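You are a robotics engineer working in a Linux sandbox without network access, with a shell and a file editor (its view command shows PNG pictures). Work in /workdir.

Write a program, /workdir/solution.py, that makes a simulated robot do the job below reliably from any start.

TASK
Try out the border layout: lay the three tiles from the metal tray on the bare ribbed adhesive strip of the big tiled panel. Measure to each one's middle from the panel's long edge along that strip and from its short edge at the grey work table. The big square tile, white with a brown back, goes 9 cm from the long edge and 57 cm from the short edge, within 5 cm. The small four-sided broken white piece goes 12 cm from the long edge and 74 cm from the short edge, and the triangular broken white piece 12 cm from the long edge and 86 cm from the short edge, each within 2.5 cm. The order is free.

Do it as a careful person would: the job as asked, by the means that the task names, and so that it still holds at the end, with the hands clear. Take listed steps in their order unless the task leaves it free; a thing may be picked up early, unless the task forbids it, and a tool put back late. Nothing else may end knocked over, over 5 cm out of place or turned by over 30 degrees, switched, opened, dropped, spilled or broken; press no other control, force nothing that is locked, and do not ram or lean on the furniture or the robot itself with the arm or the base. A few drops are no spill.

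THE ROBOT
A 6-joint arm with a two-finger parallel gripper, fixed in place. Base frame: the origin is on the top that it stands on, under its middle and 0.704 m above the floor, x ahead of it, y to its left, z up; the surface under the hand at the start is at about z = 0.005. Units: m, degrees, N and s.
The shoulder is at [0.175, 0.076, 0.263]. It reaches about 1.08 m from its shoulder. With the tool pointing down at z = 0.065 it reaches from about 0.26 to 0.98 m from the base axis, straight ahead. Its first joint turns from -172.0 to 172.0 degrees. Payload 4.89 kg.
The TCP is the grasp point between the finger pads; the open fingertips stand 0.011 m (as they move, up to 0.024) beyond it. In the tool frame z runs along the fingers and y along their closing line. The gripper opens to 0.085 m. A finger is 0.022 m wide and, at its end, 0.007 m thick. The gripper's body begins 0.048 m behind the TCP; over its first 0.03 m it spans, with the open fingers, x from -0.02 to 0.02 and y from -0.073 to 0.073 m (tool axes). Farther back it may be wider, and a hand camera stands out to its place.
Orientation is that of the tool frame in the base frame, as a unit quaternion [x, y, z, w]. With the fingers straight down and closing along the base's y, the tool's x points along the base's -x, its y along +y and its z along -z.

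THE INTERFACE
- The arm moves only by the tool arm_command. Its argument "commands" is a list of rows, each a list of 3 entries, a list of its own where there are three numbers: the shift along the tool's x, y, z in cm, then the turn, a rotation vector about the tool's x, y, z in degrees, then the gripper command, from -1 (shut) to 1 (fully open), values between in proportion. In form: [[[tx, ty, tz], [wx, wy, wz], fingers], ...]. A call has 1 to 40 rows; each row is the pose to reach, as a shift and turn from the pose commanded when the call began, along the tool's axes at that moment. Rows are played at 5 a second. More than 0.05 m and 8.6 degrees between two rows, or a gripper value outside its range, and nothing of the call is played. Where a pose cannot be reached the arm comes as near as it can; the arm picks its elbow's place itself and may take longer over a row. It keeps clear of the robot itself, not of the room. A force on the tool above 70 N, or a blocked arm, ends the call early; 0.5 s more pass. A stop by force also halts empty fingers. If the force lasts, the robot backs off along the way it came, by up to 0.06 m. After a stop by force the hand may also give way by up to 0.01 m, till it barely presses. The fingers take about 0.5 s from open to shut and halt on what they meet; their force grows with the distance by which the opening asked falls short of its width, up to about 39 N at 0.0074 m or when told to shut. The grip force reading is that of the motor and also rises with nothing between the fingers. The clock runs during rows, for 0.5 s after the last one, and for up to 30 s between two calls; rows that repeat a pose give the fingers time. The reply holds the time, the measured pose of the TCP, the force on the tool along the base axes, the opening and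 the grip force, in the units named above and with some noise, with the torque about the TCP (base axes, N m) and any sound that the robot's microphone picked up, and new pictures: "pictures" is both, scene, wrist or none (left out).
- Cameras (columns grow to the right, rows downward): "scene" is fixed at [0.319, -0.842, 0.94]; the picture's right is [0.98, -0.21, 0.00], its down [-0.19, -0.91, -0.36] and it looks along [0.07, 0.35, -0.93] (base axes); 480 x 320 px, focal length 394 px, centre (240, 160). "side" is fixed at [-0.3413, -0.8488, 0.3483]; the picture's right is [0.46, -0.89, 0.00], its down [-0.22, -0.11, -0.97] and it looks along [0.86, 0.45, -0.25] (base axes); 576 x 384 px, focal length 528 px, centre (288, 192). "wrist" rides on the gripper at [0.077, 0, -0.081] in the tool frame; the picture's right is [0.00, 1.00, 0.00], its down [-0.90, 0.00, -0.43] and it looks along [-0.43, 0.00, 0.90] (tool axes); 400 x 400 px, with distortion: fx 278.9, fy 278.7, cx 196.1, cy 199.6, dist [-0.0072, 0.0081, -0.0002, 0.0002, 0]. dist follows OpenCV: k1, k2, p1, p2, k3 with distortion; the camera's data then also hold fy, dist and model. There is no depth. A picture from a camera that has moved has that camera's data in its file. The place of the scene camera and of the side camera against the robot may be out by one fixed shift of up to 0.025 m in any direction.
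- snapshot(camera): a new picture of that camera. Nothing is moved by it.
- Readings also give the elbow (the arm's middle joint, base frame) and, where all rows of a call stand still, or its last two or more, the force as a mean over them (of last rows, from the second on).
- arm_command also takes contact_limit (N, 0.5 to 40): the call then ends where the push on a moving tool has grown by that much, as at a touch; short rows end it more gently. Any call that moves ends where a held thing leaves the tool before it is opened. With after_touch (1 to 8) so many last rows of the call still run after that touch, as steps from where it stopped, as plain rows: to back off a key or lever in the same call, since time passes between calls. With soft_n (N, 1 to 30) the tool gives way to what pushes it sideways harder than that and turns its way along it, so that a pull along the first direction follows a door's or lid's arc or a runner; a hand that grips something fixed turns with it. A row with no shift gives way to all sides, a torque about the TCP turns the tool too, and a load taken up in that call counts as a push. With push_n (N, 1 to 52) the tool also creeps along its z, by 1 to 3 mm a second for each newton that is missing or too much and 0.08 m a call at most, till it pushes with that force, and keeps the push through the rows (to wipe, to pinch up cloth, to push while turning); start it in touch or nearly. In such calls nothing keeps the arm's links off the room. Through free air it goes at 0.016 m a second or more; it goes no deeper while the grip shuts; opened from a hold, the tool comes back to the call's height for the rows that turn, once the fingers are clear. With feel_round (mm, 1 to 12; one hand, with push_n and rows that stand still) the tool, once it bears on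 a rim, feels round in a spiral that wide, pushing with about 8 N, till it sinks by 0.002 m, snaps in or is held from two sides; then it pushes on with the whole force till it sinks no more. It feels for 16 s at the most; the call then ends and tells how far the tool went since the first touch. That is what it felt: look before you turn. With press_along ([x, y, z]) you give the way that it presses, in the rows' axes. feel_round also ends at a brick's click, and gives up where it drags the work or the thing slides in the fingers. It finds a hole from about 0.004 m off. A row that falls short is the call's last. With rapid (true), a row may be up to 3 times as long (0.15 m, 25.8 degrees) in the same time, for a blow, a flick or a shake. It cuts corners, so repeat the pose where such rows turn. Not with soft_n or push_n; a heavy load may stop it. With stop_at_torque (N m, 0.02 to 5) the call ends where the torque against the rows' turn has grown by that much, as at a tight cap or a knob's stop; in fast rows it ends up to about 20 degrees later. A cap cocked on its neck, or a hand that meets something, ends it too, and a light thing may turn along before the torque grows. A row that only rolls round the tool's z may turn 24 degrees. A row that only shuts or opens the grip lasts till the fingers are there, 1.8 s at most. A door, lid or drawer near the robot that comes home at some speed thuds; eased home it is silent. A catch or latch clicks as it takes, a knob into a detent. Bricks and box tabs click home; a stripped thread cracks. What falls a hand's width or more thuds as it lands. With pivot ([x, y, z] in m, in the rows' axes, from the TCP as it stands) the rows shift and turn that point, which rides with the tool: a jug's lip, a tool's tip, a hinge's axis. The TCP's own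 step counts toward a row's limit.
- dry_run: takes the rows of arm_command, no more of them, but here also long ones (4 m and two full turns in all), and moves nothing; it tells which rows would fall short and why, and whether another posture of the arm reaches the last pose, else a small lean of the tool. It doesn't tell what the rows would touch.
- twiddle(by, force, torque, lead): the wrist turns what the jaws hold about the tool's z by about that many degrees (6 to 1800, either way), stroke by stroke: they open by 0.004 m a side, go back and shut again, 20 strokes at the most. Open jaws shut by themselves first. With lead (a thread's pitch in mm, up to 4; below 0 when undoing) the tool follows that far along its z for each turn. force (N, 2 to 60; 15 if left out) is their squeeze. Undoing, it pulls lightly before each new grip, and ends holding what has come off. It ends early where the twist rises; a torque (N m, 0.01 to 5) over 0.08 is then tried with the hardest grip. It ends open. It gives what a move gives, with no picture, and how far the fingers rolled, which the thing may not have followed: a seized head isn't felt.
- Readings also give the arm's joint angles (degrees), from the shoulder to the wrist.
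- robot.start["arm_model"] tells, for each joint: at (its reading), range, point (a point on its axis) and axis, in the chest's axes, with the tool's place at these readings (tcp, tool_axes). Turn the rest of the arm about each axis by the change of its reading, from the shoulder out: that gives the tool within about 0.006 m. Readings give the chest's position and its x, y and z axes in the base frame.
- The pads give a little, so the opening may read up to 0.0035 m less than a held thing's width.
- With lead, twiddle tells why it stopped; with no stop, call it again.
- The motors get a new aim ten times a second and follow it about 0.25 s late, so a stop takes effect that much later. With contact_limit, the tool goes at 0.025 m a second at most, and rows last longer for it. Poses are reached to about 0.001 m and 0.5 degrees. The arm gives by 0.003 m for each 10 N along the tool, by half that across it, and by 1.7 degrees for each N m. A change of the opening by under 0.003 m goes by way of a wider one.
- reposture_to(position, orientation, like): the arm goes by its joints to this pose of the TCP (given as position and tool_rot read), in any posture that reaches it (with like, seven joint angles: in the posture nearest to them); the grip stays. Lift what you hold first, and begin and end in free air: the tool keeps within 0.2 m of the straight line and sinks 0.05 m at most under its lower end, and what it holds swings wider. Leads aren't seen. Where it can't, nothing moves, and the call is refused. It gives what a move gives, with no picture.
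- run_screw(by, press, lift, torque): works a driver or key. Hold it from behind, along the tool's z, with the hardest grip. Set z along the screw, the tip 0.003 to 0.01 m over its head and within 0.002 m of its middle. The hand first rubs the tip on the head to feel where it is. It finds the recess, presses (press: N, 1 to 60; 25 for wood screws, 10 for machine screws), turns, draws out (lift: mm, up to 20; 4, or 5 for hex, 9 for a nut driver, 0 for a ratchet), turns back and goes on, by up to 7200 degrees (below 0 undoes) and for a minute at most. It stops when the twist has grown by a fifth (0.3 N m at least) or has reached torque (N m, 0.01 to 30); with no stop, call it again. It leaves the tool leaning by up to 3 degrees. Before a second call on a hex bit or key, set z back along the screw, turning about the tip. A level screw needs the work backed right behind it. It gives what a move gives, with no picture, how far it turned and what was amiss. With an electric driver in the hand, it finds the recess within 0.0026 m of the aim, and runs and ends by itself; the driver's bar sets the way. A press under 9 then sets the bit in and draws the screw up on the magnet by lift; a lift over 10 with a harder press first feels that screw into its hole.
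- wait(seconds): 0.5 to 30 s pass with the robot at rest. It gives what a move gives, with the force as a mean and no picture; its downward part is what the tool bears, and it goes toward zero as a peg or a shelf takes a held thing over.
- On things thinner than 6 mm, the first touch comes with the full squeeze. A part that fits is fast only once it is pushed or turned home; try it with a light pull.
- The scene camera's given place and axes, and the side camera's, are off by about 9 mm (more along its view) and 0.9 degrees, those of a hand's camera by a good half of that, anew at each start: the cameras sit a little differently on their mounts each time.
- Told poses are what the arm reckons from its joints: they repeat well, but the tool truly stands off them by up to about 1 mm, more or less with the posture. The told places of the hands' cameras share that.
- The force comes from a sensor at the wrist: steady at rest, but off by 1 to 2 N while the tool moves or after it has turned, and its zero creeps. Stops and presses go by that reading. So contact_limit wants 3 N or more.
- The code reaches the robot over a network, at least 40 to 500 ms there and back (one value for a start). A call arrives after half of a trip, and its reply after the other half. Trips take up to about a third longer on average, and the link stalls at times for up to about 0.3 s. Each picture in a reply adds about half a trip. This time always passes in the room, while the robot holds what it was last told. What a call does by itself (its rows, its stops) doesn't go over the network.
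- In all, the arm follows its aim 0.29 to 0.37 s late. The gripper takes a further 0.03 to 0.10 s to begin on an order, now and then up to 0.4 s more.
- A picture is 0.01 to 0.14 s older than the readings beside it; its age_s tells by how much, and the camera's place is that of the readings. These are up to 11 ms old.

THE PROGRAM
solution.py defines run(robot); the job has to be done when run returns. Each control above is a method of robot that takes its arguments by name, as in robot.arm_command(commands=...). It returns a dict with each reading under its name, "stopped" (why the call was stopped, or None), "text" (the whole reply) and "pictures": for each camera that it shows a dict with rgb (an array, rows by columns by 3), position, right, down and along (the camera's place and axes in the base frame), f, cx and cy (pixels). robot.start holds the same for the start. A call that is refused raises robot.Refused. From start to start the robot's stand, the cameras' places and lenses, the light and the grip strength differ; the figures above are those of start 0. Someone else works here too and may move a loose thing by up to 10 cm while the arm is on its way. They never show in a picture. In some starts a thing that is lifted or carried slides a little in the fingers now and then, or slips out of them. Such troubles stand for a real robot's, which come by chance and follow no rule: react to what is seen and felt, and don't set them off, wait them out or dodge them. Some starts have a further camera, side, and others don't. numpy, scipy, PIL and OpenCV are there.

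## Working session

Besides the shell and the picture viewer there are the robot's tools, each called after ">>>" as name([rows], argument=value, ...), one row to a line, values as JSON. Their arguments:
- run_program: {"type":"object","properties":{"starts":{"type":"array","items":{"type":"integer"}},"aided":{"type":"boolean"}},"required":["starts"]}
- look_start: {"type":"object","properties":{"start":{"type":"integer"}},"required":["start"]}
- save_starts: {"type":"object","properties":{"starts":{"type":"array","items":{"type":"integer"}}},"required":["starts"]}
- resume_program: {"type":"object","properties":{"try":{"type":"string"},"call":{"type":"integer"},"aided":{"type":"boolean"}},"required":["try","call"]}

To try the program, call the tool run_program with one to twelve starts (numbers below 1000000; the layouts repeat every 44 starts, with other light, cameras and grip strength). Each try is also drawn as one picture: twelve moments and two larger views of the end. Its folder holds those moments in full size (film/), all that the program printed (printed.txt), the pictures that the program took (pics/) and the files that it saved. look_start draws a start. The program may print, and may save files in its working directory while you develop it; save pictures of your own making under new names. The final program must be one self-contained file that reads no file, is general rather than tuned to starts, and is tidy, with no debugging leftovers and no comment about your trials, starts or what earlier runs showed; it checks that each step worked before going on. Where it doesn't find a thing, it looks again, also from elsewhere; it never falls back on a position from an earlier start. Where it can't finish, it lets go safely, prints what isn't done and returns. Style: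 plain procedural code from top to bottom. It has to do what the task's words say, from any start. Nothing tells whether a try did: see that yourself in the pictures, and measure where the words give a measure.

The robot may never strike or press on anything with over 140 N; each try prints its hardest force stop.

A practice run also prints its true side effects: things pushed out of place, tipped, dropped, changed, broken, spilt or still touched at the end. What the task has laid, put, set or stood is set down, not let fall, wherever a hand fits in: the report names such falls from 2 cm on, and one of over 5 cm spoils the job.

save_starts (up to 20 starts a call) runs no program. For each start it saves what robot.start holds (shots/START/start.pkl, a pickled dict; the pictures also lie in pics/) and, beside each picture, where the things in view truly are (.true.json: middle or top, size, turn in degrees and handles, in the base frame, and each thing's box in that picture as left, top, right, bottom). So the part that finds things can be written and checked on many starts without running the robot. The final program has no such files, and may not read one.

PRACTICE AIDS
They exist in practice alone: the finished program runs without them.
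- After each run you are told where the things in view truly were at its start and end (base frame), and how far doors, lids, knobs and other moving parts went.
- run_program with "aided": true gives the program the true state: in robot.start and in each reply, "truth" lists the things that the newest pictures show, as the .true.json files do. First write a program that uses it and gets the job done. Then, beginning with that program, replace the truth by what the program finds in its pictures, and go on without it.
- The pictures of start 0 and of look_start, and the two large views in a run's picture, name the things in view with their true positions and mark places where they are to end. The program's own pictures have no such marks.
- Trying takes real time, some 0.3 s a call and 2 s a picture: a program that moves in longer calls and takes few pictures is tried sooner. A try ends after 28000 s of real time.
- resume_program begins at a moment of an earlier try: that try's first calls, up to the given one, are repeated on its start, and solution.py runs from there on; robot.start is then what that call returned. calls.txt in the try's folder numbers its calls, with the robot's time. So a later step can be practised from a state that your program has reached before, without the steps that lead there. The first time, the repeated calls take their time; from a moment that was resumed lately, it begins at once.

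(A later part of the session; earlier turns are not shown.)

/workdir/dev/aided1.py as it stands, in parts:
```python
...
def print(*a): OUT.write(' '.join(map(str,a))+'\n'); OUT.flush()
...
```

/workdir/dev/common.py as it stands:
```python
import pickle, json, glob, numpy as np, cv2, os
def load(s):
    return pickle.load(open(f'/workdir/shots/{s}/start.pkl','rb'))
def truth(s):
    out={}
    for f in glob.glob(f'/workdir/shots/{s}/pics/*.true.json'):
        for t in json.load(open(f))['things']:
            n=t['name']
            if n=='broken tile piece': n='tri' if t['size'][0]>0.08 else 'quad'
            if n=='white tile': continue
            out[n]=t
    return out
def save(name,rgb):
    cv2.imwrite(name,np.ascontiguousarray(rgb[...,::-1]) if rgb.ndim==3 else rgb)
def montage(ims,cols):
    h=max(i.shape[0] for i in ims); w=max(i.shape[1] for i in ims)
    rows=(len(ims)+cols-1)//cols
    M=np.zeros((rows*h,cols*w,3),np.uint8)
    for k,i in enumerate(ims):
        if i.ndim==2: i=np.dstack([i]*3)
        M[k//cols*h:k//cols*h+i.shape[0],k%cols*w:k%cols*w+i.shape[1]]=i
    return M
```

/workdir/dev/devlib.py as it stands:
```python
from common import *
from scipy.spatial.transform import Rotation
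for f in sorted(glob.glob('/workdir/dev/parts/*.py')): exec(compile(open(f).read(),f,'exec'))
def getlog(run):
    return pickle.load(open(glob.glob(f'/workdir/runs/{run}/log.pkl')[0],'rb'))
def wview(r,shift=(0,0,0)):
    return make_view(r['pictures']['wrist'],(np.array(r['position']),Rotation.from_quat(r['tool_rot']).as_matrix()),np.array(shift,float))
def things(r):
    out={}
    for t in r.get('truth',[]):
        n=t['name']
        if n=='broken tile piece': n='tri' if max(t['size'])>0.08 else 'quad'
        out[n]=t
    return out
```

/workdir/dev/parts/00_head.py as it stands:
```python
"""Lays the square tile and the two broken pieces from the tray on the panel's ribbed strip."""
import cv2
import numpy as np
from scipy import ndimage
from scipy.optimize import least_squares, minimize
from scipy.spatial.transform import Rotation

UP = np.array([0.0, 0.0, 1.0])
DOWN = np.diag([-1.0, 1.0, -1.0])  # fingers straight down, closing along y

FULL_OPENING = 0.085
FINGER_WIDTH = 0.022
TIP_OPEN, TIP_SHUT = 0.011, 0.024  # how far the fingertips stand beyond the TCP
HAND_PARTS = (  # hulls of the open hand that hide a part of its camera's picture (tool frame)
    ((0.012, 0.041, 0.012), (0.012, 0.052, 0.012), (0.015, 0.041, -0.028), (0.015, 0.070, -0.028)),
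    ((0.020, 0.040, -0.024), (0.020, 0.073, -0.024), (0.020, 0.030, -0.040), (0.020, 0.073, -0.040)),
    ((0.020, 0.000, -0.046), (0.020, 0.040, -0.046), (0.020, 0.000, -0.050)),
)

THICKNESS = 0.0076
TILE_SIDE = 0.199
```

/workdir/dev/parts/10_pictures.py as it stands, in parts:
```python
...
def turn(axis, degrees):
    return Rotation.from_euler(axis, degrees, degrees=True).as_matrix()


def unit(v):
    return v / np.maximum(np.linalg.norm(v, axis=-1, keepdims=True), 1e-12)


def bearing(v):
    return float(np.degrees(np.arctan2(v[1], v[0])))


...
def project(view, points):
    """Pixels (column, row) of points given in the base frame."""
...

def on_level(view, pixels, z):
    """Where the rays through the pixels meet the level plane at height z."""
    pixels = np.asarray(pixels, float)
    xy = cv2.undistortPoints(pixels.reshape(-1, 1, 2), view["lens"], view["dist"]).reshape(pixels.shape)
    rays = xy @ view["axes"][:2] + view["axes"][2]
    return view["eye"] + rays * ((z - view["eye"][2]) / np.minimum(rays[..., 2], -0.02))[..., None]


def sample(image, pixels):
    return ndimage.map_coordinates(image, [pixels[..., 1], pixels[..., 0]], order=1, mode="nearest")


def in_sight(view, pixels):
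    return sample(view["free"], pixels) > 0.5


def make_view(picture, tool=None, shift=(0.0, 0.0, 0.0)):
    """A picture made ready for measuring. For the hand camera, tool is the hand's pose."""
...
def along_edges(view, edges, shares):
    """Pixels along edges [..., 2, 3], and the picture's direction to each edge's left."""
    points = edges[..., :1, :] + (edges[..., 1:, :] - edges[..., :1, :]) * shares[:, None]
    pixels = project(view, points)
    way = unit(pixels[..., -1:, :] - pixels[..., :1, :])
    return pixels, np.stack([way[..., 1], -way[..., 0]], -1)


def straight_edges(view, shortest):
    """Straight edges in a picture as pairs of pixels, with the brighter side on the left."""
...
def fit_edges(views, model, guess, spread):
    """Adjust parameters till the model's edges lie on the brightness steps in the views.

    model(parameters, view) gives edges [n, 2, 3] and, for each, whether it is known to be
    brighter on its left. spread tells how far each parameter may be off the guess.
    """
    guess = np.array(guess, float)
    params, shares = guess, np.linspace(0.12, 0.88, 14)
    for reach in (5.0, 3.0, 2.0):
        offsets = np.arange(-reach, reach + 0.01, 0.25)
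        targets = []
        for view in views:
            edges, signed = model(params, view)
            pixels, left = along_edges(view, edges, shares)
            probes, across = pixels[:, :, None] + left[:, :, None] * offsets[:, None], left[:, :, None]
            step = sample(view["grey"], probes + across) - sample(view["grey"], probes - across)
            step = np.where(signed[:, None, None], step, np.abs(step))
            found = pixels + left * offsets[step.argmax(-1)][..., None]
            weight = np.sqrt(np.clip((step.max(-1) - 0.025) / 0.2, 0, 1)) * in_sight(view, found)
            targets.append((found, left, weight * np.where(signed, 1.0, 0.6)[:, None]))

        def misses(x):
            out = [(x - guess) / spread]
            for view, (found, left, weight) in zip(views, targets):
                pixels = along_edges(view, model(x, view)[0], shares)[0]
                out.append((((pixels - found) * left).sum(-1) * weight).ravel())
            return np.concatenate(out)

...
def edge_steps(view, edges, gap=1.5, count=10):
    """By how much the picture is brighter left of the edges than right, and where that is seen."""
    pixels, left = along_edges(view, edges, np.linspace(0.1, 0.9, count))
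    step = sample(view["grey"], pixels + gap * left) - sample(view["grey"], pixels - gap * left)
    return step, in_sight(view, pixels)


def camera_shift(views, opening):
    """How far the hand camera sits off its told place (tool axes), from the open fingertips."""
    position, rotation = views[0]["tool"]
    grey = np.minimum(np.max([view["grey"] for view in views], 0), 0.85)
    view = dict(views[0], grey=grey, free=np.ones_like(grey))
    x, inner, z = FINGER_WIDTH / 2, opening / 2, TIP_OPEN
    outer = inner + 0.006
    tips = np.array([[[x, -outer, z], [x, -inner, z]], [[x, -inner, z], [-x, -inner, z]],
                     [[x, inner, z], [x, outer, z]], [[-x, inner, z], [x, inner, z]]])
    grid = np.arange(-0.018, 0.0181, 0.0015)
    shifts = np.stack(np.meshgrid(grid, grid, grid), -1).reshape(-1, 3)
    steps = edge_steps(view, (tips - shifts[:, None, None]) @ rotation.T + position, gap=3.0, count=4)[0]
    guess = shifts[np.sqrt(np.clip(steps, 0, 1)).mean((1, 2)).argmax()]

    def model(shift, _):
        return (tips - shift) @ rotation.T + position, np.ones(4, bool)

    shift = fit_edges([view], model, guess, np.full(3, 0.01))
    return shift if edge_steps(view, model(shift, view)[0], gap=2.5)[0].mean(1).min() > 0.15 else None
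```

```bash
cd /workdir/dev; python3 - <<'E'
s=open('parts/10_pictures.py').read()
s=s.replace('''    model(parameters, view) gives edges [n, 2, 3] and, for each, whether it is known to be
    brighter on its left. spread tells how far each parameter may be off the guess.
''','''    model(parameters, view) gives edges [n, 2, 3] and a weight for each; an edge of weight 1
    is known to be brighter on its left. spread tells how far each parameter may be off.
''')
s=s.replace('edges, signed = model(params, view)','edges, trust = model(params, view)')
s=s.replace('np.where(signed[:, None, None], step','np.where(trust[:, None, None] == 1, step')
s=s.replace('weight * np.where(signed, 1.0, 0.6)[:, None]','weight * trust[:, None]')
s=s.replace('x, inner, z = FINGER_WIDTH / 2, opening / 2, TIP_OPEN\n    outer = inner + 0.006','x, z = TIP_CORNER\n    inner, outer = opening / 2, opening / 2 + 0.006')
s=s.replace('np.ones(4, bool)','np.ones(4)')
s=s.replace('''def on_level(view, pixels, z):
    """Where the rays through the pixels meet the level plane at height z."""
    pixels = np.asarray(pixels, float)
    xy = cv2.undistortPoints(pixels.reshape(-1, 1, 2), view["lens"], view["dist"]).reshape(pixels.shape)
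    rays = xy @ view["axes"][:2] + view["axes"][2]
''','''def rays_through(view, pixels):
    if pixels.size == 0:
        return np.zeros(pixels.shape[:-1] + (3,))
    xy = cv2.undistortPoints(pixels.reshape(-1, 1, 2).copy(), view["lens"], view["dist"])
    return xy.reshape(pixels.shape) @ view["axes"][:2] + view["axes"][2]


def on_level(view, pixels, z):
    """Where the rays through the pixels meet the level plane at height z."""
    rays = rays_through(view, pixels)
''')
open('parts/10_pictures.py','w').write(s)
s=open('parts/00_head.py').read()
s=s.replace("HAND_PARTS =","TIP_CORNER = (0.0082, 0.010)  # tool x and z of the open fingertips' outline, as their camera sees it\nHAND_PARTS =")
s=s.replace("""    ((0.012, 0.041, 0.012), (0.012, 0.052, 0.012), (0.015, 0.041, -0.028), (0.015, 0.070, -0.028)),
    ((0.020, 0.040, -0.024), (0.020, 0.073, -0.024), (0.020, 0.030, -0.040), (0.020, 0.073, -0.040)),
    ((0.020, 0.000, -0.046), (0.020, 0.040, -0.046), (0.020, 0.000, -0.050)),
""","""    ((0.009, 0.041, 0.011), (0.009, 0.052, 0.011), (0.013, 0.041, -0.028), (0.013, 0.066, -0.028)),
    ((0.016, 0.043, -0.028), (0.016, 0.073, -0.028), (0.016, 0.034, -0.044), (0.016, 0.073, -0.044)),
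    ((0.018, 0.000, -0.051), (0.018, 0.040, -0.051), (0.018, 0.000, -0.053)),
""")
s=s.replace("TILE_SIDE = 0.199\n","""TILE_SIDE = 0.199
TILE, QUAD, TRIANGLE = "square tile", "four-sided piece", "triangular piece"
OUTLINES = {  # corners about each one's middle, counter-clockwise seen from the white face
    TILE: np.array([[-1, -1], [1, -1], [1, 1], [-1, 1]]) * TILE_SIDE / 2,
    QUAD: np.array([[-0.035, -0.0172], [0.025, -0.0275], [0.035, 0.0178], [-0.025, 0.0275]]),
    TRIANGLE: np.array([[-0.0425, 0.030], [0.0228, -0.030], [0.0425, 0.030]]),
}
RACK_SEAT = 0.019  # heights above the panel
""")
open('parts/00_head.py','w').write(s)
E
cat > parts/20_find.py <<'E'
# ---------------------------------------------------------------- the panel in pictures

def long_edge_in(view, z):
    """The clearest straight border between a wide bright face and a black frame: a point and the way inward."""
    lines, strength = straight_edges(view, 25)
    best, best_score = None, 2.0
    for a, b in on_level(view, lines[strength > 0.15], z):
        way = unit(b - a)
        inward = np.cross(UP, way)
        line = (a + b) / 2 + np.outer(np.arange(-0.7, 0.7, 0.01), way)
        pixels = project(view, line + np.multiply.outer([-0.05, -0.008, 0.008, 0.03, 0.06], inward)[:, None])
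        far, frame, *face = sample(view["grey"], pixels)
        face = np.min(face, 0)
        counts = in_sight(view, pixels[1:3]).all(0) & (frame < 0.5 * face) & (face > 0.3)
        score = np.sum(counts * np.clip(face - far, 0, 1))
        if score > best_score:
            best, best_score = ((a + b) / 2, inward), score
    return best


def is_ribbed(view, point, inward):
    """Whether the face inside this border has ribs that run along it."""
    along, across = np.meshgrid(np.arange(-0.1, 0.1, 0.002), np.arange(0.01, 0.15, 0.002))
    way = np.cross(UP, inward)
    middle = point + way * ((view["eye"] - point) @ way)
    pixels = project(view, middle + along[..., None] * way + across[..., None] * inward)
    grey = cv2.blur(sample(view["grey"], pixels), (5, 1))
    seen = ndimage.binary_erosion(in_sight(view, pixels), iterations=4)
    over, lengthwise = (np.abs(change)[seen].sum() for change in np.gradient(grey))
    return over > 2.5 * lengthwise


def fit_long_edge(views, borders):
    """The long edge in space, from two views that show it: a point on it and the way inward."""
    (first, inward), (second, other) = borders
    inward = unit(inward + other)
    way = np.cross(UP, inward)
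    middle = (views[0]["eye"] + views[1]["eye"]) / 2
    sights = []
    for view, (point, normal) in zip(views, borders):
        line = np.cross(UP, normal)
        sights.append(point + line * ((middle - point) @ way) / (line @ way) - view["eye"])
    reach = np.linalg.lstsq(np.array([sights[0], -sights[1], way]).T, views[1]["eye"] - views[0]["eye"], rcond=None)[0]
    start = views[0]["eye"] + sights[0] * reach[0]

    def place(params):
        return start + inward * params[0] + UP * params[1], turn("z", params[2]) @ inward

    def model(params, _):
        point, normal = place(params)
        points = point + np.outer(np.linspace(0.24, -0.24, 7), np.cross(UP, normal))
        return np.stack([points[:-1], points[1:]], 1), np.ones(6)

    return place(fit_edges(views, model, np.zeros(3), np.array([0.02, 0.02, 5.0])))


def short_edge_in(view, point, inward):
    """The panel's corner: where, leftward along the strip, the bright face ends at the black frame."""
    way = np.cross(UP, inward)
    steps = (view["eye"] - point) @ way + np.arange(-0.18, 0.18, 0.001)
    pixels = project(view, point + steps[:, None, None] * way + np.outer(np.arange(0.04, 0.2, 0.004), inward))
    seen = in_sight(view, pixels)
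    count = seen.sum(1)
    profile = (sample(view["grey"], pixels) * seen).sum(1) / np.maximum(count, 1)
    for i in range(25, len(steps) - 12):
        bright = profile[i - 25:i - 3].min()
        if count[i - 25:i + 12].min() >= 8 and bright > 0.4 and profile[i + 3:i + 9].max() < 0.45 * bright:
            drop = i + int(np.argmin(np.gradient(profile)[i - 3:i + 6])) - 3
            return point + way * steps[drop]
    return None


# ---------------------------------------------------------------- the tiles in pictures

def brown_view(view):
    """The view with the tiles' brown body black and all else white."""
    rgb = cv2.GaussianBlur(view["rgb"], (0, 0), 1.0)
    pale = rgb[(view["grey"] > 0.6) & (rgb.max(2) < 250)]
    white = np.median(pale, 0) if len(pale) else np.ones(3)
    red, green, blue = np.moveaxis(rgb * white.mean() / white, 2, 0)
    redness = (red - np.maximum(green, blue)) / (red + 12)
    return dict(view, grey=(1 - np.clip((redness - 0.03) / 0.12, 0, 1) * (blue > 0.35 * red)).astype(np.float32))


def brown_borders(pose, view):
    """The square tile's edges, weighted 1 where they bound what the view sees of its brown body."""
    centre, axes = pose
    half = np.array([TILE_SIDE, TILE_SIDE, THICKNESS]) / 2
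    eye = (view["eye"] - centre) @ axes
    faces = np.vstack([np.eye(3), -np.eye(3)])
    brown = [face[2] < 1 and face @ eye > abs(face @ half) for face in faces]
    edges, trust = [], []
    for face, shown in zip(faces, brown):
        for neighbour, also in zip(faces, brown):
            if face @ neighbour == 0 and face[2] < 1:
                way = np.cross(neighbour, face)
                edges.append([face + neighbour - way, face + neighbour + way])
                trust.append(float(shown and not also))
    edges = np.minimum(np.array(edges) * half, half - GLAZE * UP)
    return edges @ axes.T + centre, np.array(trust)


def standing_score(view, pose):
    """The share of the brown body's outline that is where this pose puts it."""
    edges, trust = brown_borders(pose, view)
    step, seen = edge_steps(brown_view(view), edges, gap=2.5, count=20)
    weight = seen * (trust * np.linalg.norm(edges[:, 1] - edges[:, 0], axis=1))[:, None]
    return float((np.clip(step / 0.25, 0, 1) * weight).sum() / max(weight.sum(), 2.0))


def spot_standing_tile(views, panel):
    """A rough pose of the square tile upright in the rack, from its brown top and side edges."""
    corner, frame = panel
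    cell = 0.003
    x, y = np.meshgrid(np.arange(0.05, 0.85, cell), np.arange(-1.2, -0.1, cell), indexing="ij")
    ground = corner + x[..., None] * frame[:, 0] + y[..., None] * frame[:, 1]
    top, post = np.zeros(x.shape, np.float32), np.zeros(x.shape, np.float32)
    for view in views:
        brown = np.clip(2 * cv2.dilate(1 - brown_view(view)["grey"], np.ones((7, 7))), 0, 1)
        evidence = cv2.blur(brown - 0.4, (3, 3)) * view["free"]
        top += sample(evidence, project(view, ground + UP * (RACK_SEAT + TILE_SIDE)))
        for share in np.linspace(0.1, 0.95, 8):
            post += sample(evidence, project(view, ground + UP * (RACK_SEAT + TILE_SIDE * share))) / 8
    best, best_score = None, 0.35
    for angle in np.arange(-90, 90, 2.0):
        way = turn("z", angle)[:2, 0] * TILE_SIDE / 2 / cell

        def moved(field, share):
            return np.roll(field, np.round(-way * share).astype(int), (0, 1))

        score = np.mean([moved(top, share) for share in np.linspace(-0.95, 0.95, 14)], 0)
        score += np.maximum(moved(post, -1), moved(post, 1)) - 0.05 * (moved(top, -1.15) + moved(top, 1.15))
        index = np.unravel_index(score.argmax(), score.shape)
        if score[index] > best_score:
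            best_score = score[index]
            best = (ground[index] + UP * (RACK_SEAT + TILE_SIDE / 2), frame @ turn("z", angle) @ turn("x", -90))
    return best


def fit_standing_tile(views, pose, spread=(0.01, 0.01, 0.01, 2.0, 0.3, 5.0)):
    """The upright tile's pose, refined; its z points out of the white face and its y down."""
    centre, axes = pose
    brown = [brown_view(view) for view in views]

    def place(params):
        return centre + params[:3], turn("z", params[5]) @ axes @ turn("XZ", params[3:5])

    params = np.zeros(6)
    for _ in range(2):
        params = fit_edges(brown, lambda x, view: brown_borders(place(x), view), params, np.array(spread))
    return place(params)


def with_white_face(views, pose):
    """The pose, turned round if the views show that its z points out of the brown back."""
    centre, axes = pose
    grid = np.stack(np.meshgrid(*[np.linspace(-0.07, 0.07, 9)] * 2, [0.0]), -1).reshape(-1, 3)
    vote = 0.0
    for view in views:
        pixels = project(view, grid @ axes.T + centre)
        whiteness = (sample(brown_view(view)["grey"], pixels) - 0.6) * in_sight(view, pixels)
        vote += whiteness.mean() * (unit(view["eye"] - centre) @ axes[:, 2])
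    return pose if vote > 0 else (centre, axes @ turn("y", 180))


def top_edges(name, centres, axes):
    """The white face's edges [..., n, 2, 3] for poses [..., 3] and [..., 3, 3]."""
    corners = np.c_[OUTLINES[name], np.full(len(OUTLINES[name]), THICKNESS / 2)]
    corners = corners @ np.swapaxes(axes, -1, -2) + centres[..., None, :]
    return np.stack([corners, np.roll(corners, -1, -2)], -2)


def side_bands(view, edges, normals, shares):
    """Pixels along the top edges, the way inward, and how many pixels wide the side under each shows."""
    pixels, left = along_edges(view, edges, shares)
    lower = project(view, edges.mean(-2) - normals[..., None, :] * THICKNESS)
    return pixels, left, ((pixels.mean(-2) - lower) * left[..., 0, :]).sum(-1)


def lying_score(views, name, centres, axes, slack=0):
    """How well lying poses match (0 to 1): a plain pale face, with dark sides where these face a camera."""
    edges = top_edges(name, centres, axes)
    shares = np.linspace(0.1, 0.9, 6 if slack else 12)
    dark = dark_weight = faint = faint_weight = rough = rough_weight = 0.0
    for view in views:
        grey = view["grey"]
        pixels, left, width = side_bands(view, edges, axes[..., 2], shares)
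        seen = in_sight(view, pixels)
        face = sample(grey, pixels + left * (2.0 + slack))
        darkest = cv2.erode(grey, np.ones((2 * slack + 1,) * 2))
        side = sample(darkest, pixels - left * np.clip(width / 2, 1.2, 9)[..., None, None])
        facing = np.clip(width - 1.5, 0, 1)[..., None] * seen
        dark = dark + (facing * np.clip((0.85 - side / (face + 0.01)) / 0.3, 0, 1) * (face > 0.35)).mean(-1)
        dark_weight = dark_weight + facing.mean(-1)
        faint = faint + (seen * np.clip(np.abs(face - side) / 0.06, 0, 1)).mean(-1)
        faint_weight = faint_weight + seen.mean(-1)
        middle = pixels.mean((-2, -3), keepdims=True)
        inner = middle + (pixels - middle) * np.resize([0.7, 0.4], len(shares))[:, None]
        relief = cv2.morphologyEx(grey, cv2.MORPH_GRADIENT, np.ones((3, 3)))
        seen = in_sight(view, inner)
        rough = rough + (seen * np.clip((sample(relief, inner) - 0.06) / 0.08, 0, 1)).mean((-1, -2))
        rough_weight = rough_weight + seen.mean((-1, -2))
    otherwise = 0.3 + 0.35 * faint / np.maximum(faint_weight, 0.3)
    missing = np.clip(0.5 - dark_weight, 0, 1)
    per_edge = (dark + otherwise * missing) / (dark_weight + missing)
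    return 0.7 * per_edge.mean(-1) + 0.3 * per_edge.min(-1) - 0.8 * rough / np.maximum(rough_weight, 0.3)


def fit_lying(views, name, pose, lift=0.01, tilt=0.01):
    """A lying pose, refined. lift (m) and tilt (degrees) tell how far its height and slope may change."""
    centre, axes = pose

    def place(params):
        return centre + params[:3], Rotation.from_rotvec(params[3:], degrees=True).as_matrix() @ axes

    def model(params, view):
        middle, turned = place(params)
        edges = top_edges(name, middle, turned)
        outward = np.cross(unit(edges[:, 1] - edges[:, 0]), turned[:, 2])
        facing = (unit(view["eye"] - edges.mean(1)) * outward).sum(1) > 0.06
        return edges, np.where(facing, 1.0, 0.5)

    return place(fit_edges(views, model, np.zeros(6), np.array([0.01, 0.01, lift, tilt, tilt, 10.0])))


def lying_guesses(view, name, levels, normals):
    """Poses that lay an edge of the outline on a strong edge of the picture, in each of the given planes."""
    lines, strength = straight_edges(view, 14)
    lines = lines[strength > 0.14]
    rays = rays_through(view, lines)[:, None, None]
    middles = np.stack([on_level(view, lines.mean(1), z) for z in levels], 1)[:, :, None]
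    reach = ((middles - view["eye"]) * normals).sum(-1)[..., None] / np.minimum((rays * normals[:, None]).sum(-1), -0.02)
    ends = (view["eye"] + rays * reach[..., None]).reshape(-1, 2, 3)
    normals = np.broadcast_to(normals, reach.shape[:3] + (3,)).reshape(-1, 3)
    way = unit(ends[:, 1] - ends[:, 0])
    lengths = np.linalg.norm(ends[:, 1] - ends[:, 0], axis=1)
    frames = np.stack([way, np.cross(normals, way), normals], -1)
    centres, axes = [], []
    for edge in top_edges(name, np.zeros(3), np.eye(3)):
        share = lengths / np.linalg.norm(edge[1] - edge[0])
        fits = (share > 0.45) & (share < 1.15)
        turned = frames[fits] @ turn("z", -bearing(edge[1] - edge[0]))
        for end in (0, 1):
            centres.append(ends[fits, end] - turned @ edge[end])
            axes.append(turned)
    return np.concatenate(centres), np.concatenate(axes)


def find_lying(views, name, panel_z):
    """The pose of a tile that lies white side up, flat or propped on something, and its score."""
    slopes = [turn("yz", [tilt, way]) @ UP for tilt, count in ((8, 6), (16, 12), (25, 16))
              for way in np.arange(count) * 360 / count]
    best, best_score = None, 0.0
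    for normals, top, tilt in (([UP], 0.022, 0.01), (slopes, 0.045, 5.0)):
        levels = panel_z + np.arange(0.007, top, 0.004)
        guesses = [lying_guesses(view, name, levels, np.array(normals)) for view in views]
        centres, axes = (np.concatenate(part) for part in zip(*guesses))
        if not len(centres):
            continue
        scores = np.concatenate([lying_score(views, name, centres[i:i + 5000], axes[i:i + 5000], slack=2)
                                 for i in range(0, len(centres), 5000)])
        for _ in range(4):
            i = scores.argmax()
            if scores[i] < 0.45:
                break
            pose = fit_lying(views, name, (centres[i], axes[i]), tilt=tilt)
            score = float(lying_score(views, name, *pose))
            if score > best_score + 0.02 and pose[0][2] > panel_z - 0.002:
                best, best_score = pose, score
            scores[(np.linalg.norm(centres - centres[i], axis=1) < 0.01) & (axes[:, :, 0] @ axes[i, :, 0] > 0.9)] = 0
        if best_score > 0.9:
            break
    return best, best_score


E
sed -i 's/^THICKNESS = 0.0076/THICKNESS, GLAZE = 0.0076, 0.0012/' parts/00_head.py
cat > t7.py <<'E'
from devlib import *
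import time
np.set_printoptions(suppress=True,precision=1)
for s in range(2,14):
    L=getlog(f'007_start{s}'); T=things(L[0][1]); P=T['tiled panel']; c=np.array([P['centre'][0]-P['size'][0]/2,P['centre'][1]+P['size'][1]/2,.0046])
    sh=camera_shift([wview(L[i][1]) for i in (1,2,3)],L[1][1]['opening'])
    V=[wview(l[1],sh) for l in L]
    b=[long_edge_in(V[i],.005) for i in (1,3)]
    pt,inw=fit_long_edge([V[1],V[3]],b)
    co=short_edge_in(V[2],pt,inw)
    print(s,'rib',is_ribbed(V[1],*b[0]),'long',(pt-c)[[0,2]]*1000,round(bearing(inw),2),'corner',None if co is None else (co-c)*1000,end=' ')
    t0=time.time(); pose=spot_standing_tile([V[1],V[3],V[4]],(c,np.eye(3))); t=T['square white tile']['centre']
    if pose is None: print('none'); continue
    print('spot',(pose[0]-t)*1000,round(bearing(pose[1][:,0])),end=' ')
    pose=with_white_face(V[4:6],pose); pose=fit_standing_tile(V[4:6],pose)
    print('fit',(pose[0]-t)*1000,pose[1][:,2]*57.3,[round(standing_score(v,pose),2) for v in V[4:7]],round(time.time()-t0,1))
    print('    ',end='')
    for n,name,idx in (('quad',QUAD,[10,11]),('tri',TRIANGLE,[10,11]),('quad',QUAD,[15,16]),('tri',TRIANGLE,[14]),('square white tile',TILE,[9])):
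        t0=time.time(); pose,sc=find_lying([V[i] for i in idx],name,.0046)
        print(n[:4],round(sc,2),None if pose is None else ((pose[0]-things(L[idx[0]][1])[n]['centre'])*1000).round().astype(int),f'{time.time()-t0:.1f}s',end=' | ')
    print()
bad=0
for s in range(60):
    d=load(s); P=truth(s)['tiled panel']; x=P['centre'][0]-P['size'][0]/2
    b=long_edge_in(make_view(d['pictures']['scene']),.005)
    if b is None or abs(b[0][0]-x)>.04 or abs(bearing(b[1]))>3: print(s,b,x)
E
python3 t7.py
```

```text
2 rib True long [-0.8 -5.1] 0.44 corner None none
3 rib True long [-0.6 -4. ] 0.29 corner None none
4 rib True long [-1.  -0.1] 0.6 corner None none
5 rib True long [-1.6 -0.2] 0.59 corner None none
6 rib True long [ 0.3 -4. ] -0.26 corner None none
7 rib True long [ 0.7 -2.8] -0.3 corner None none
8 rib True long [0.1 1.6] -0.02 corner None none
9 rib True long [ 0.2 -2.6] 0.07 corner None none
10 rib True long [-2.  -2.3] -0.02 corner None none
11 rib True long [-3.3 -9.8] -0.05 corner None none
12 rib True long [-2.7 -8.9] 0.58 corner None none
13 rib True long [ 0.9 -8.4] -0.17 corner None none
13 (array([ 0.6, -0. ,  0. ]), array([-0., -1.,  0.])) 0.12549999999999994
19 (array([ 0.5, -0. ,  0. ]), array([-0., -1.,  0.])) 0.12549999999999994
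52 (array([-0.2, -0.3,  0. ]), array([ 0.,  1., -0.])) 0.12549999999999994
```

```bash
cd /workdir/dev; cat > t8.py <<'E'
from devlib import *
np.set_printoptions(suppress=True,precision=2,linewidth=200)
ims=[]
for s in (2,5,9,12):
    L=getlog(f'007_start{s}'); T=things(L[0][1]); P=T['tiled panel']; c=np.array([P['centre'][0]-P['size'][0]/2,P['centre'][1]+P['size'][1]/2,.0046])
    sh=camera_shift([wview(L[i][1]) for i in (1,2,3)],L[1][1]['opening'])
    V=[wview(l[1],sh) for l in L]
    px=project(V[2],c+np.arange(-.01,.02,.002)[:,None,None]*[0,1,0]+np.outer(np.arange(.06,.2,.004),[1,0,0]))
    print(sample(V[2]['grey'],px).mean(1))
    for i in (4,5):
        ims.append(cv2.resize(np.dstack([(brown_view(V[i])['grey']*255).astype(np.uint8)]*3),(300,300),interpolation=cv2.INTER_AREA))
    t=np.array(T['square white tile']['centre'])
    for i in (4,5,6): 
        print('  ',[V[i]['rgb'][tuple(np.clip(project(V[i],t+d).round().astype(int),0,399)[::-1])] for d in ([-.0995,0,0],[-.05,0,.0995],[.05,0,.0995],[-.15,0,-.11])])
save('log.png',montage(ims,4))
E
python3 t8.py
```

```text
[0.93 0.93 0.93 0.93 0.59 0.1  0.15 0.35 0.25 0.15 0.15 0.16 0.19 0.44 0.67]
   [array([134., 139., 130.], dtype=float32), array([100.,  88.,  76.], dtype=float32), array([26., 27., 24.], dtype=float32), array([185., 189., 180.], dtype=float32)]
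   [array([60., 53., 42.], dtype=float32), array([105.,  89.,  76.], dtype=float32), array([113., 101.,  87.], dtype=float32), array([205., 209., 200.], dtype=float32)]
   [array([101.,  87.,  76.], dtype=float32), array([90., 77., 65.], dtype=float32), array([102.,  87.,  74.], dtype=float32), array([119., 110.,  99.], dtype=float32)]
[0.87 0.86 0.69 0.28 0.2  0.27 0.21 0.15 0.16 0.17 0.22 0.43 0.61 0.65 0.65]
   [array([172., 176., 161.], dtype=float32), array([99., 89., 75.], dtype=float32), array([124., 127., 111.], dtype=float32), array([193., 195., 180.], dtype=float32)]
   [array([59., 52., 41.], dtype=float32), array([102.,  87.,  71.], dtype=float32), array([104.,  92.,  75.], dtype=float32), array([203., 206., 189.], dtype=float32)]
   [array([122., 102.,  83.], dtype=float32), array([112.,  96.,  79.], dtype=float32), array([119.,  99.,  81.], dtype=float32), array([123., 104.,  85.], dtype=float32)]
[0.94 0.94 0.93 0.94 0.49 0.07 0.24 0.31 0.16 0.15 0.16 0.18 0.22 0.52 0.7 ]
   [array([168., 167., 159.], dtype=float32), array([91., 79., 69.], dtype=float32), array([124., 122., 115.], dtype=float32), array([178., 177., 169.], dtype=float32)]
   [array([47., 38., 31.], dtype=float32), array([91., 74., 62.], dtype=float32), array([94., 77., 66.], dtype=float32), array([171., 168., 161.], dtype=float32)]
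   [array([84., 69., 58.], dtype=float32), array([81., 65., 56.], dtype=float32), array([88., 73., 63.], dtype=float32), array([83., 68., 57.], dtype=float32)]
[0.9  0.9  0.89 0.88 0.74 0.37 0.19 0.26 0.25 0.17 0.15 0.16 0.2  0.37 0.57]
   [array([173., 179., 175.], dtype=float32), array([171., 170., 165.], dtype=float32), array([194., 196., 192.], dtype=float32), array([192., 197., 195.], dtype=float32)]
   [array([48., 42., 35.], dtype=float32), array([95., 83., 74.], dtype=float32), array([106.,  96.,  88.], dtype=float32), array([184., 189., 186.], dtype=float32)]
   [array([96., 83., 73.], dtype=float32), array([94., 81., 72.], dtype=float32), array([104.,  90.,  79.], dtype=float32), array([97., 85., 75.], dtype=float32)]
```

View /workdir/dev/log.png

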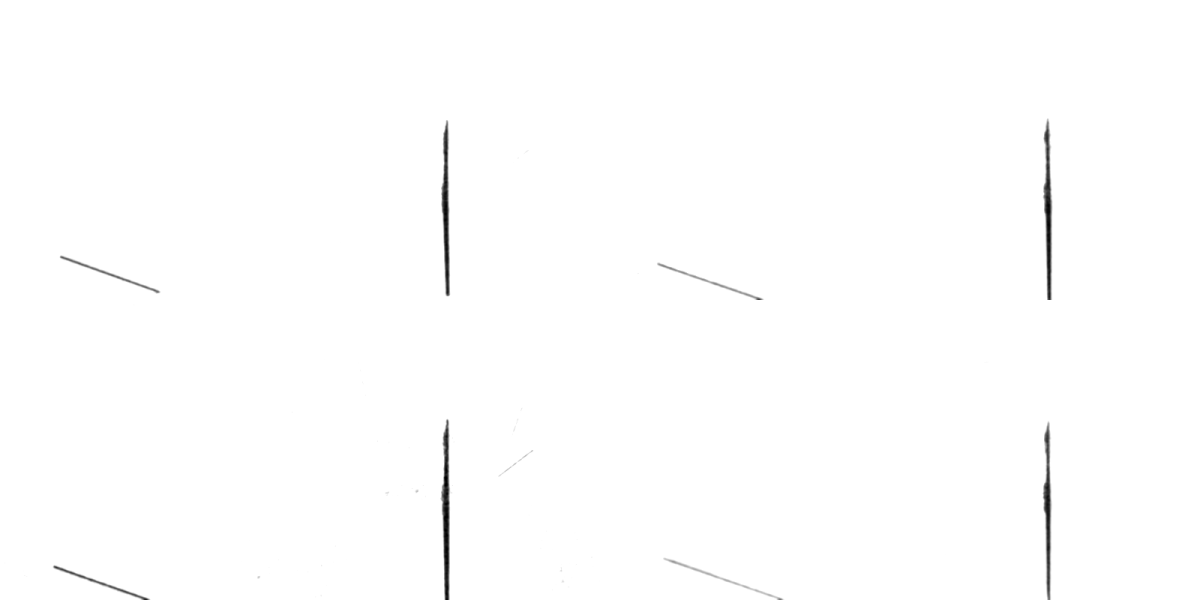

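```bash
cd /workdir/dev; python3 - <<'E'
s=open('parts/20_find.py').read()
a=s.index('def spot_standing_tile'); b=s.index('def fit_standing_tile')
s=s[:a]+'''def spot_standing_tile(view, panel_z):
    """A rough pose of the square tile upright in the rack, from its brown top edge."""
    brown = ((brown_view(view)["grey"] < 0.85) & (view["free"] > 0)).astype(np.uint8)
    brown = cv2.morphologyEx(brown, cv2.MORPH_CLOSE, np.ones((9, 9)))
    outlines = cv2.findContours(brown, cv2.RETR_EXTERNAL, cv2.CHAIN_APPROX_NONE)[0]
    for outline in sorted(outlines, key=cv2.contourArea, reverse=True)[:3]:
        points = on_level(view, outline[::2, 0].astype(float), panel_z + RACK_SEAT + TILE_SIDE)
        misfit = np.abs(np.linalg.norm(points[:, None] - points, axis=-1) - TILE_SIDE)
        farness = np.linalg.norm((points[:, None] + points) / 2 - view["eye"], axis=-1)
        i, j = np.unravel_index(np.argmax(farness - 3 * misfit), misfit.shape)
        if misfit[i, j] < 0.02:
            axes = turn("z", bearing(points[j] - points[i])) @ turn("x", -90)
            return with_white_face(view, ((points[i] + points[j] - UP * TILE_SIDE) / 2, axes))
    return None


'''+s[b:]
a=s.index('def with_white_face'); b=s.index('def top_edges')
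s=s[:a]+s[b:]
s=s.replace('def spot_standing_tile','''def with_white_face(view, pose):
    """The pose, turned round if the view shows that its z points out of the brown back."""
    centre, axes = pose
    grid = np.stack(np.meshgrid(*[np.linspace(-0.07, 0.07, 9)] * 2, [0.0]), -1).reshape(-1, 3)
    pixels = project(view, grid @ axes.T + centre)
    whiteness = np.mean((sample(brown_view(view)["grey"], pixels) - 0.6) * in_sight(view, pixels))
    return pose if whiteness * ((view["eye"] - centre) @ axes[:, 2]) > 0 else (centre, axes @ turn("y", 180))


def spot_standing_tile''')
# long edge with ribs
a=s.index('def long_edge_in'); b=s.index('def fit_long_edge')
s=s[:a]+'''def ribbing(view, line, inward):
    """How much more the brightness inside a border varies across it than along it."""
    pixels = project(view, line + np.multiply.outer(np.arange(0.02, 0.15, 0.003), inward)[:, None])
    grey = cv2.blur(sample(view["grey"], pixels), (3, 1))
    seen = ndimage.binary_erosion(in_sight(view, pixels), iterations=2)
    if seen.sum() < 50:
        return 0.0
    across, along = (np.median(np.abs(change)[seen]) for change in np.gradient(grey, 0.003, 0.01))
    return across / max(along, 1e-3)


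def long_edge_in(view, z):
    """The straight border between the ribbed strip and the black frame: a point on it and the way inward."""
    lines, strength = straight_edges(view, 25)
    best, best_score = None, 2.0
    for a, b in on_level(view, lines[strength > 0.15], z):
        way = unit(b - a)
        inward = np.cross(UP, way)
        line = (a + b) / 2 + np.outer(np.arange(-0.7, 0.7, 0.01), way)
        pixels = project(view, line + np.multiply.outer([-0.05, -0.008, 0.008, 0.03, 0.06], inward)[:, None])
        far, frame, *face = sample(view["grey"], pixels)
        face = np.min(face, 0)
        counts = in_sight(view, pixels[1:3]).all(0) & (frame < 0.5 * face) & (face > 0.3)
        score = np.sum(counts * np.clip(face - far, 0, 1))
        if score > best_score and ribbing(view, line, inward) > RIBBED:
            best, best_score = ((a + b) / 2, inward), score
    return best


'''+s[b:]
s=s.replace('np.arange(-0.18, 0.18, 0.001)','np.arange(-0.22, 0.22, 0.001)')
open('parts/20_find.py','w').write(s)
E
cat > t9.py <<'E'
from devlib import *
import devlib
orig=devlib.ribbing; rec=[]
def rb(view,line,inward):
    rec.append((orig(view,line,inward),abs(bearing(inward))<4 and abs(line[70,0]-x)<.05)); return 0
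devlib.ribbing=rb; devlib.RIBBED=1
for cam in ('scene','wrist'):
  rec.clear()
  for s in range(60):
    d=load(s); P=truth(s)['tiled panel']; x=P['centre'][0]-P['size'][0]/2
    long_edge_in(make_view(d['pictures']['scene']) if cam=='scene' else wview(d),.005)
  r=np.array(rec); print(np.sort(r[r[:,1]==1,0])[:8].round(1),np.sort(r[r[:,1]==0,0])[-8:].round(1),len(r),r[:,1].sum())
# tray rim height
L=getlog('007_start7'); sh=camera_shift([wview(L[i][1]) for i in (1,2,3)],.0853); V=[wview(l[1],sh) for l in L]
for z in (.028,.032,.036,.04): print(z,on_level(V[11],np.array([[100.,251.]]),z)[0,0].round(4),on_level(V[15],np.array([[100.,140.]]),z)[0,0].round(4))
E
python3 t9.py
```

```text
[2.7 3.  3.1 3.2 3.2 3.4 3.5 3.5] [ 5.2  5.2  5.5  5.6  7.3 22.3 24.8 26.5] 686 208.0
[7.9 8.7 8.9 8.9 9.1 9.8 9.8 9.9] [18.  18.7 20.2 20.3 20.4 22.1 22.9 23. ] 419 56.0
0.028 0.4055 0.404
0.032 0.4025 0.403
0.036 0.3996 0.4021
0.04 0.3967 0.4011
```

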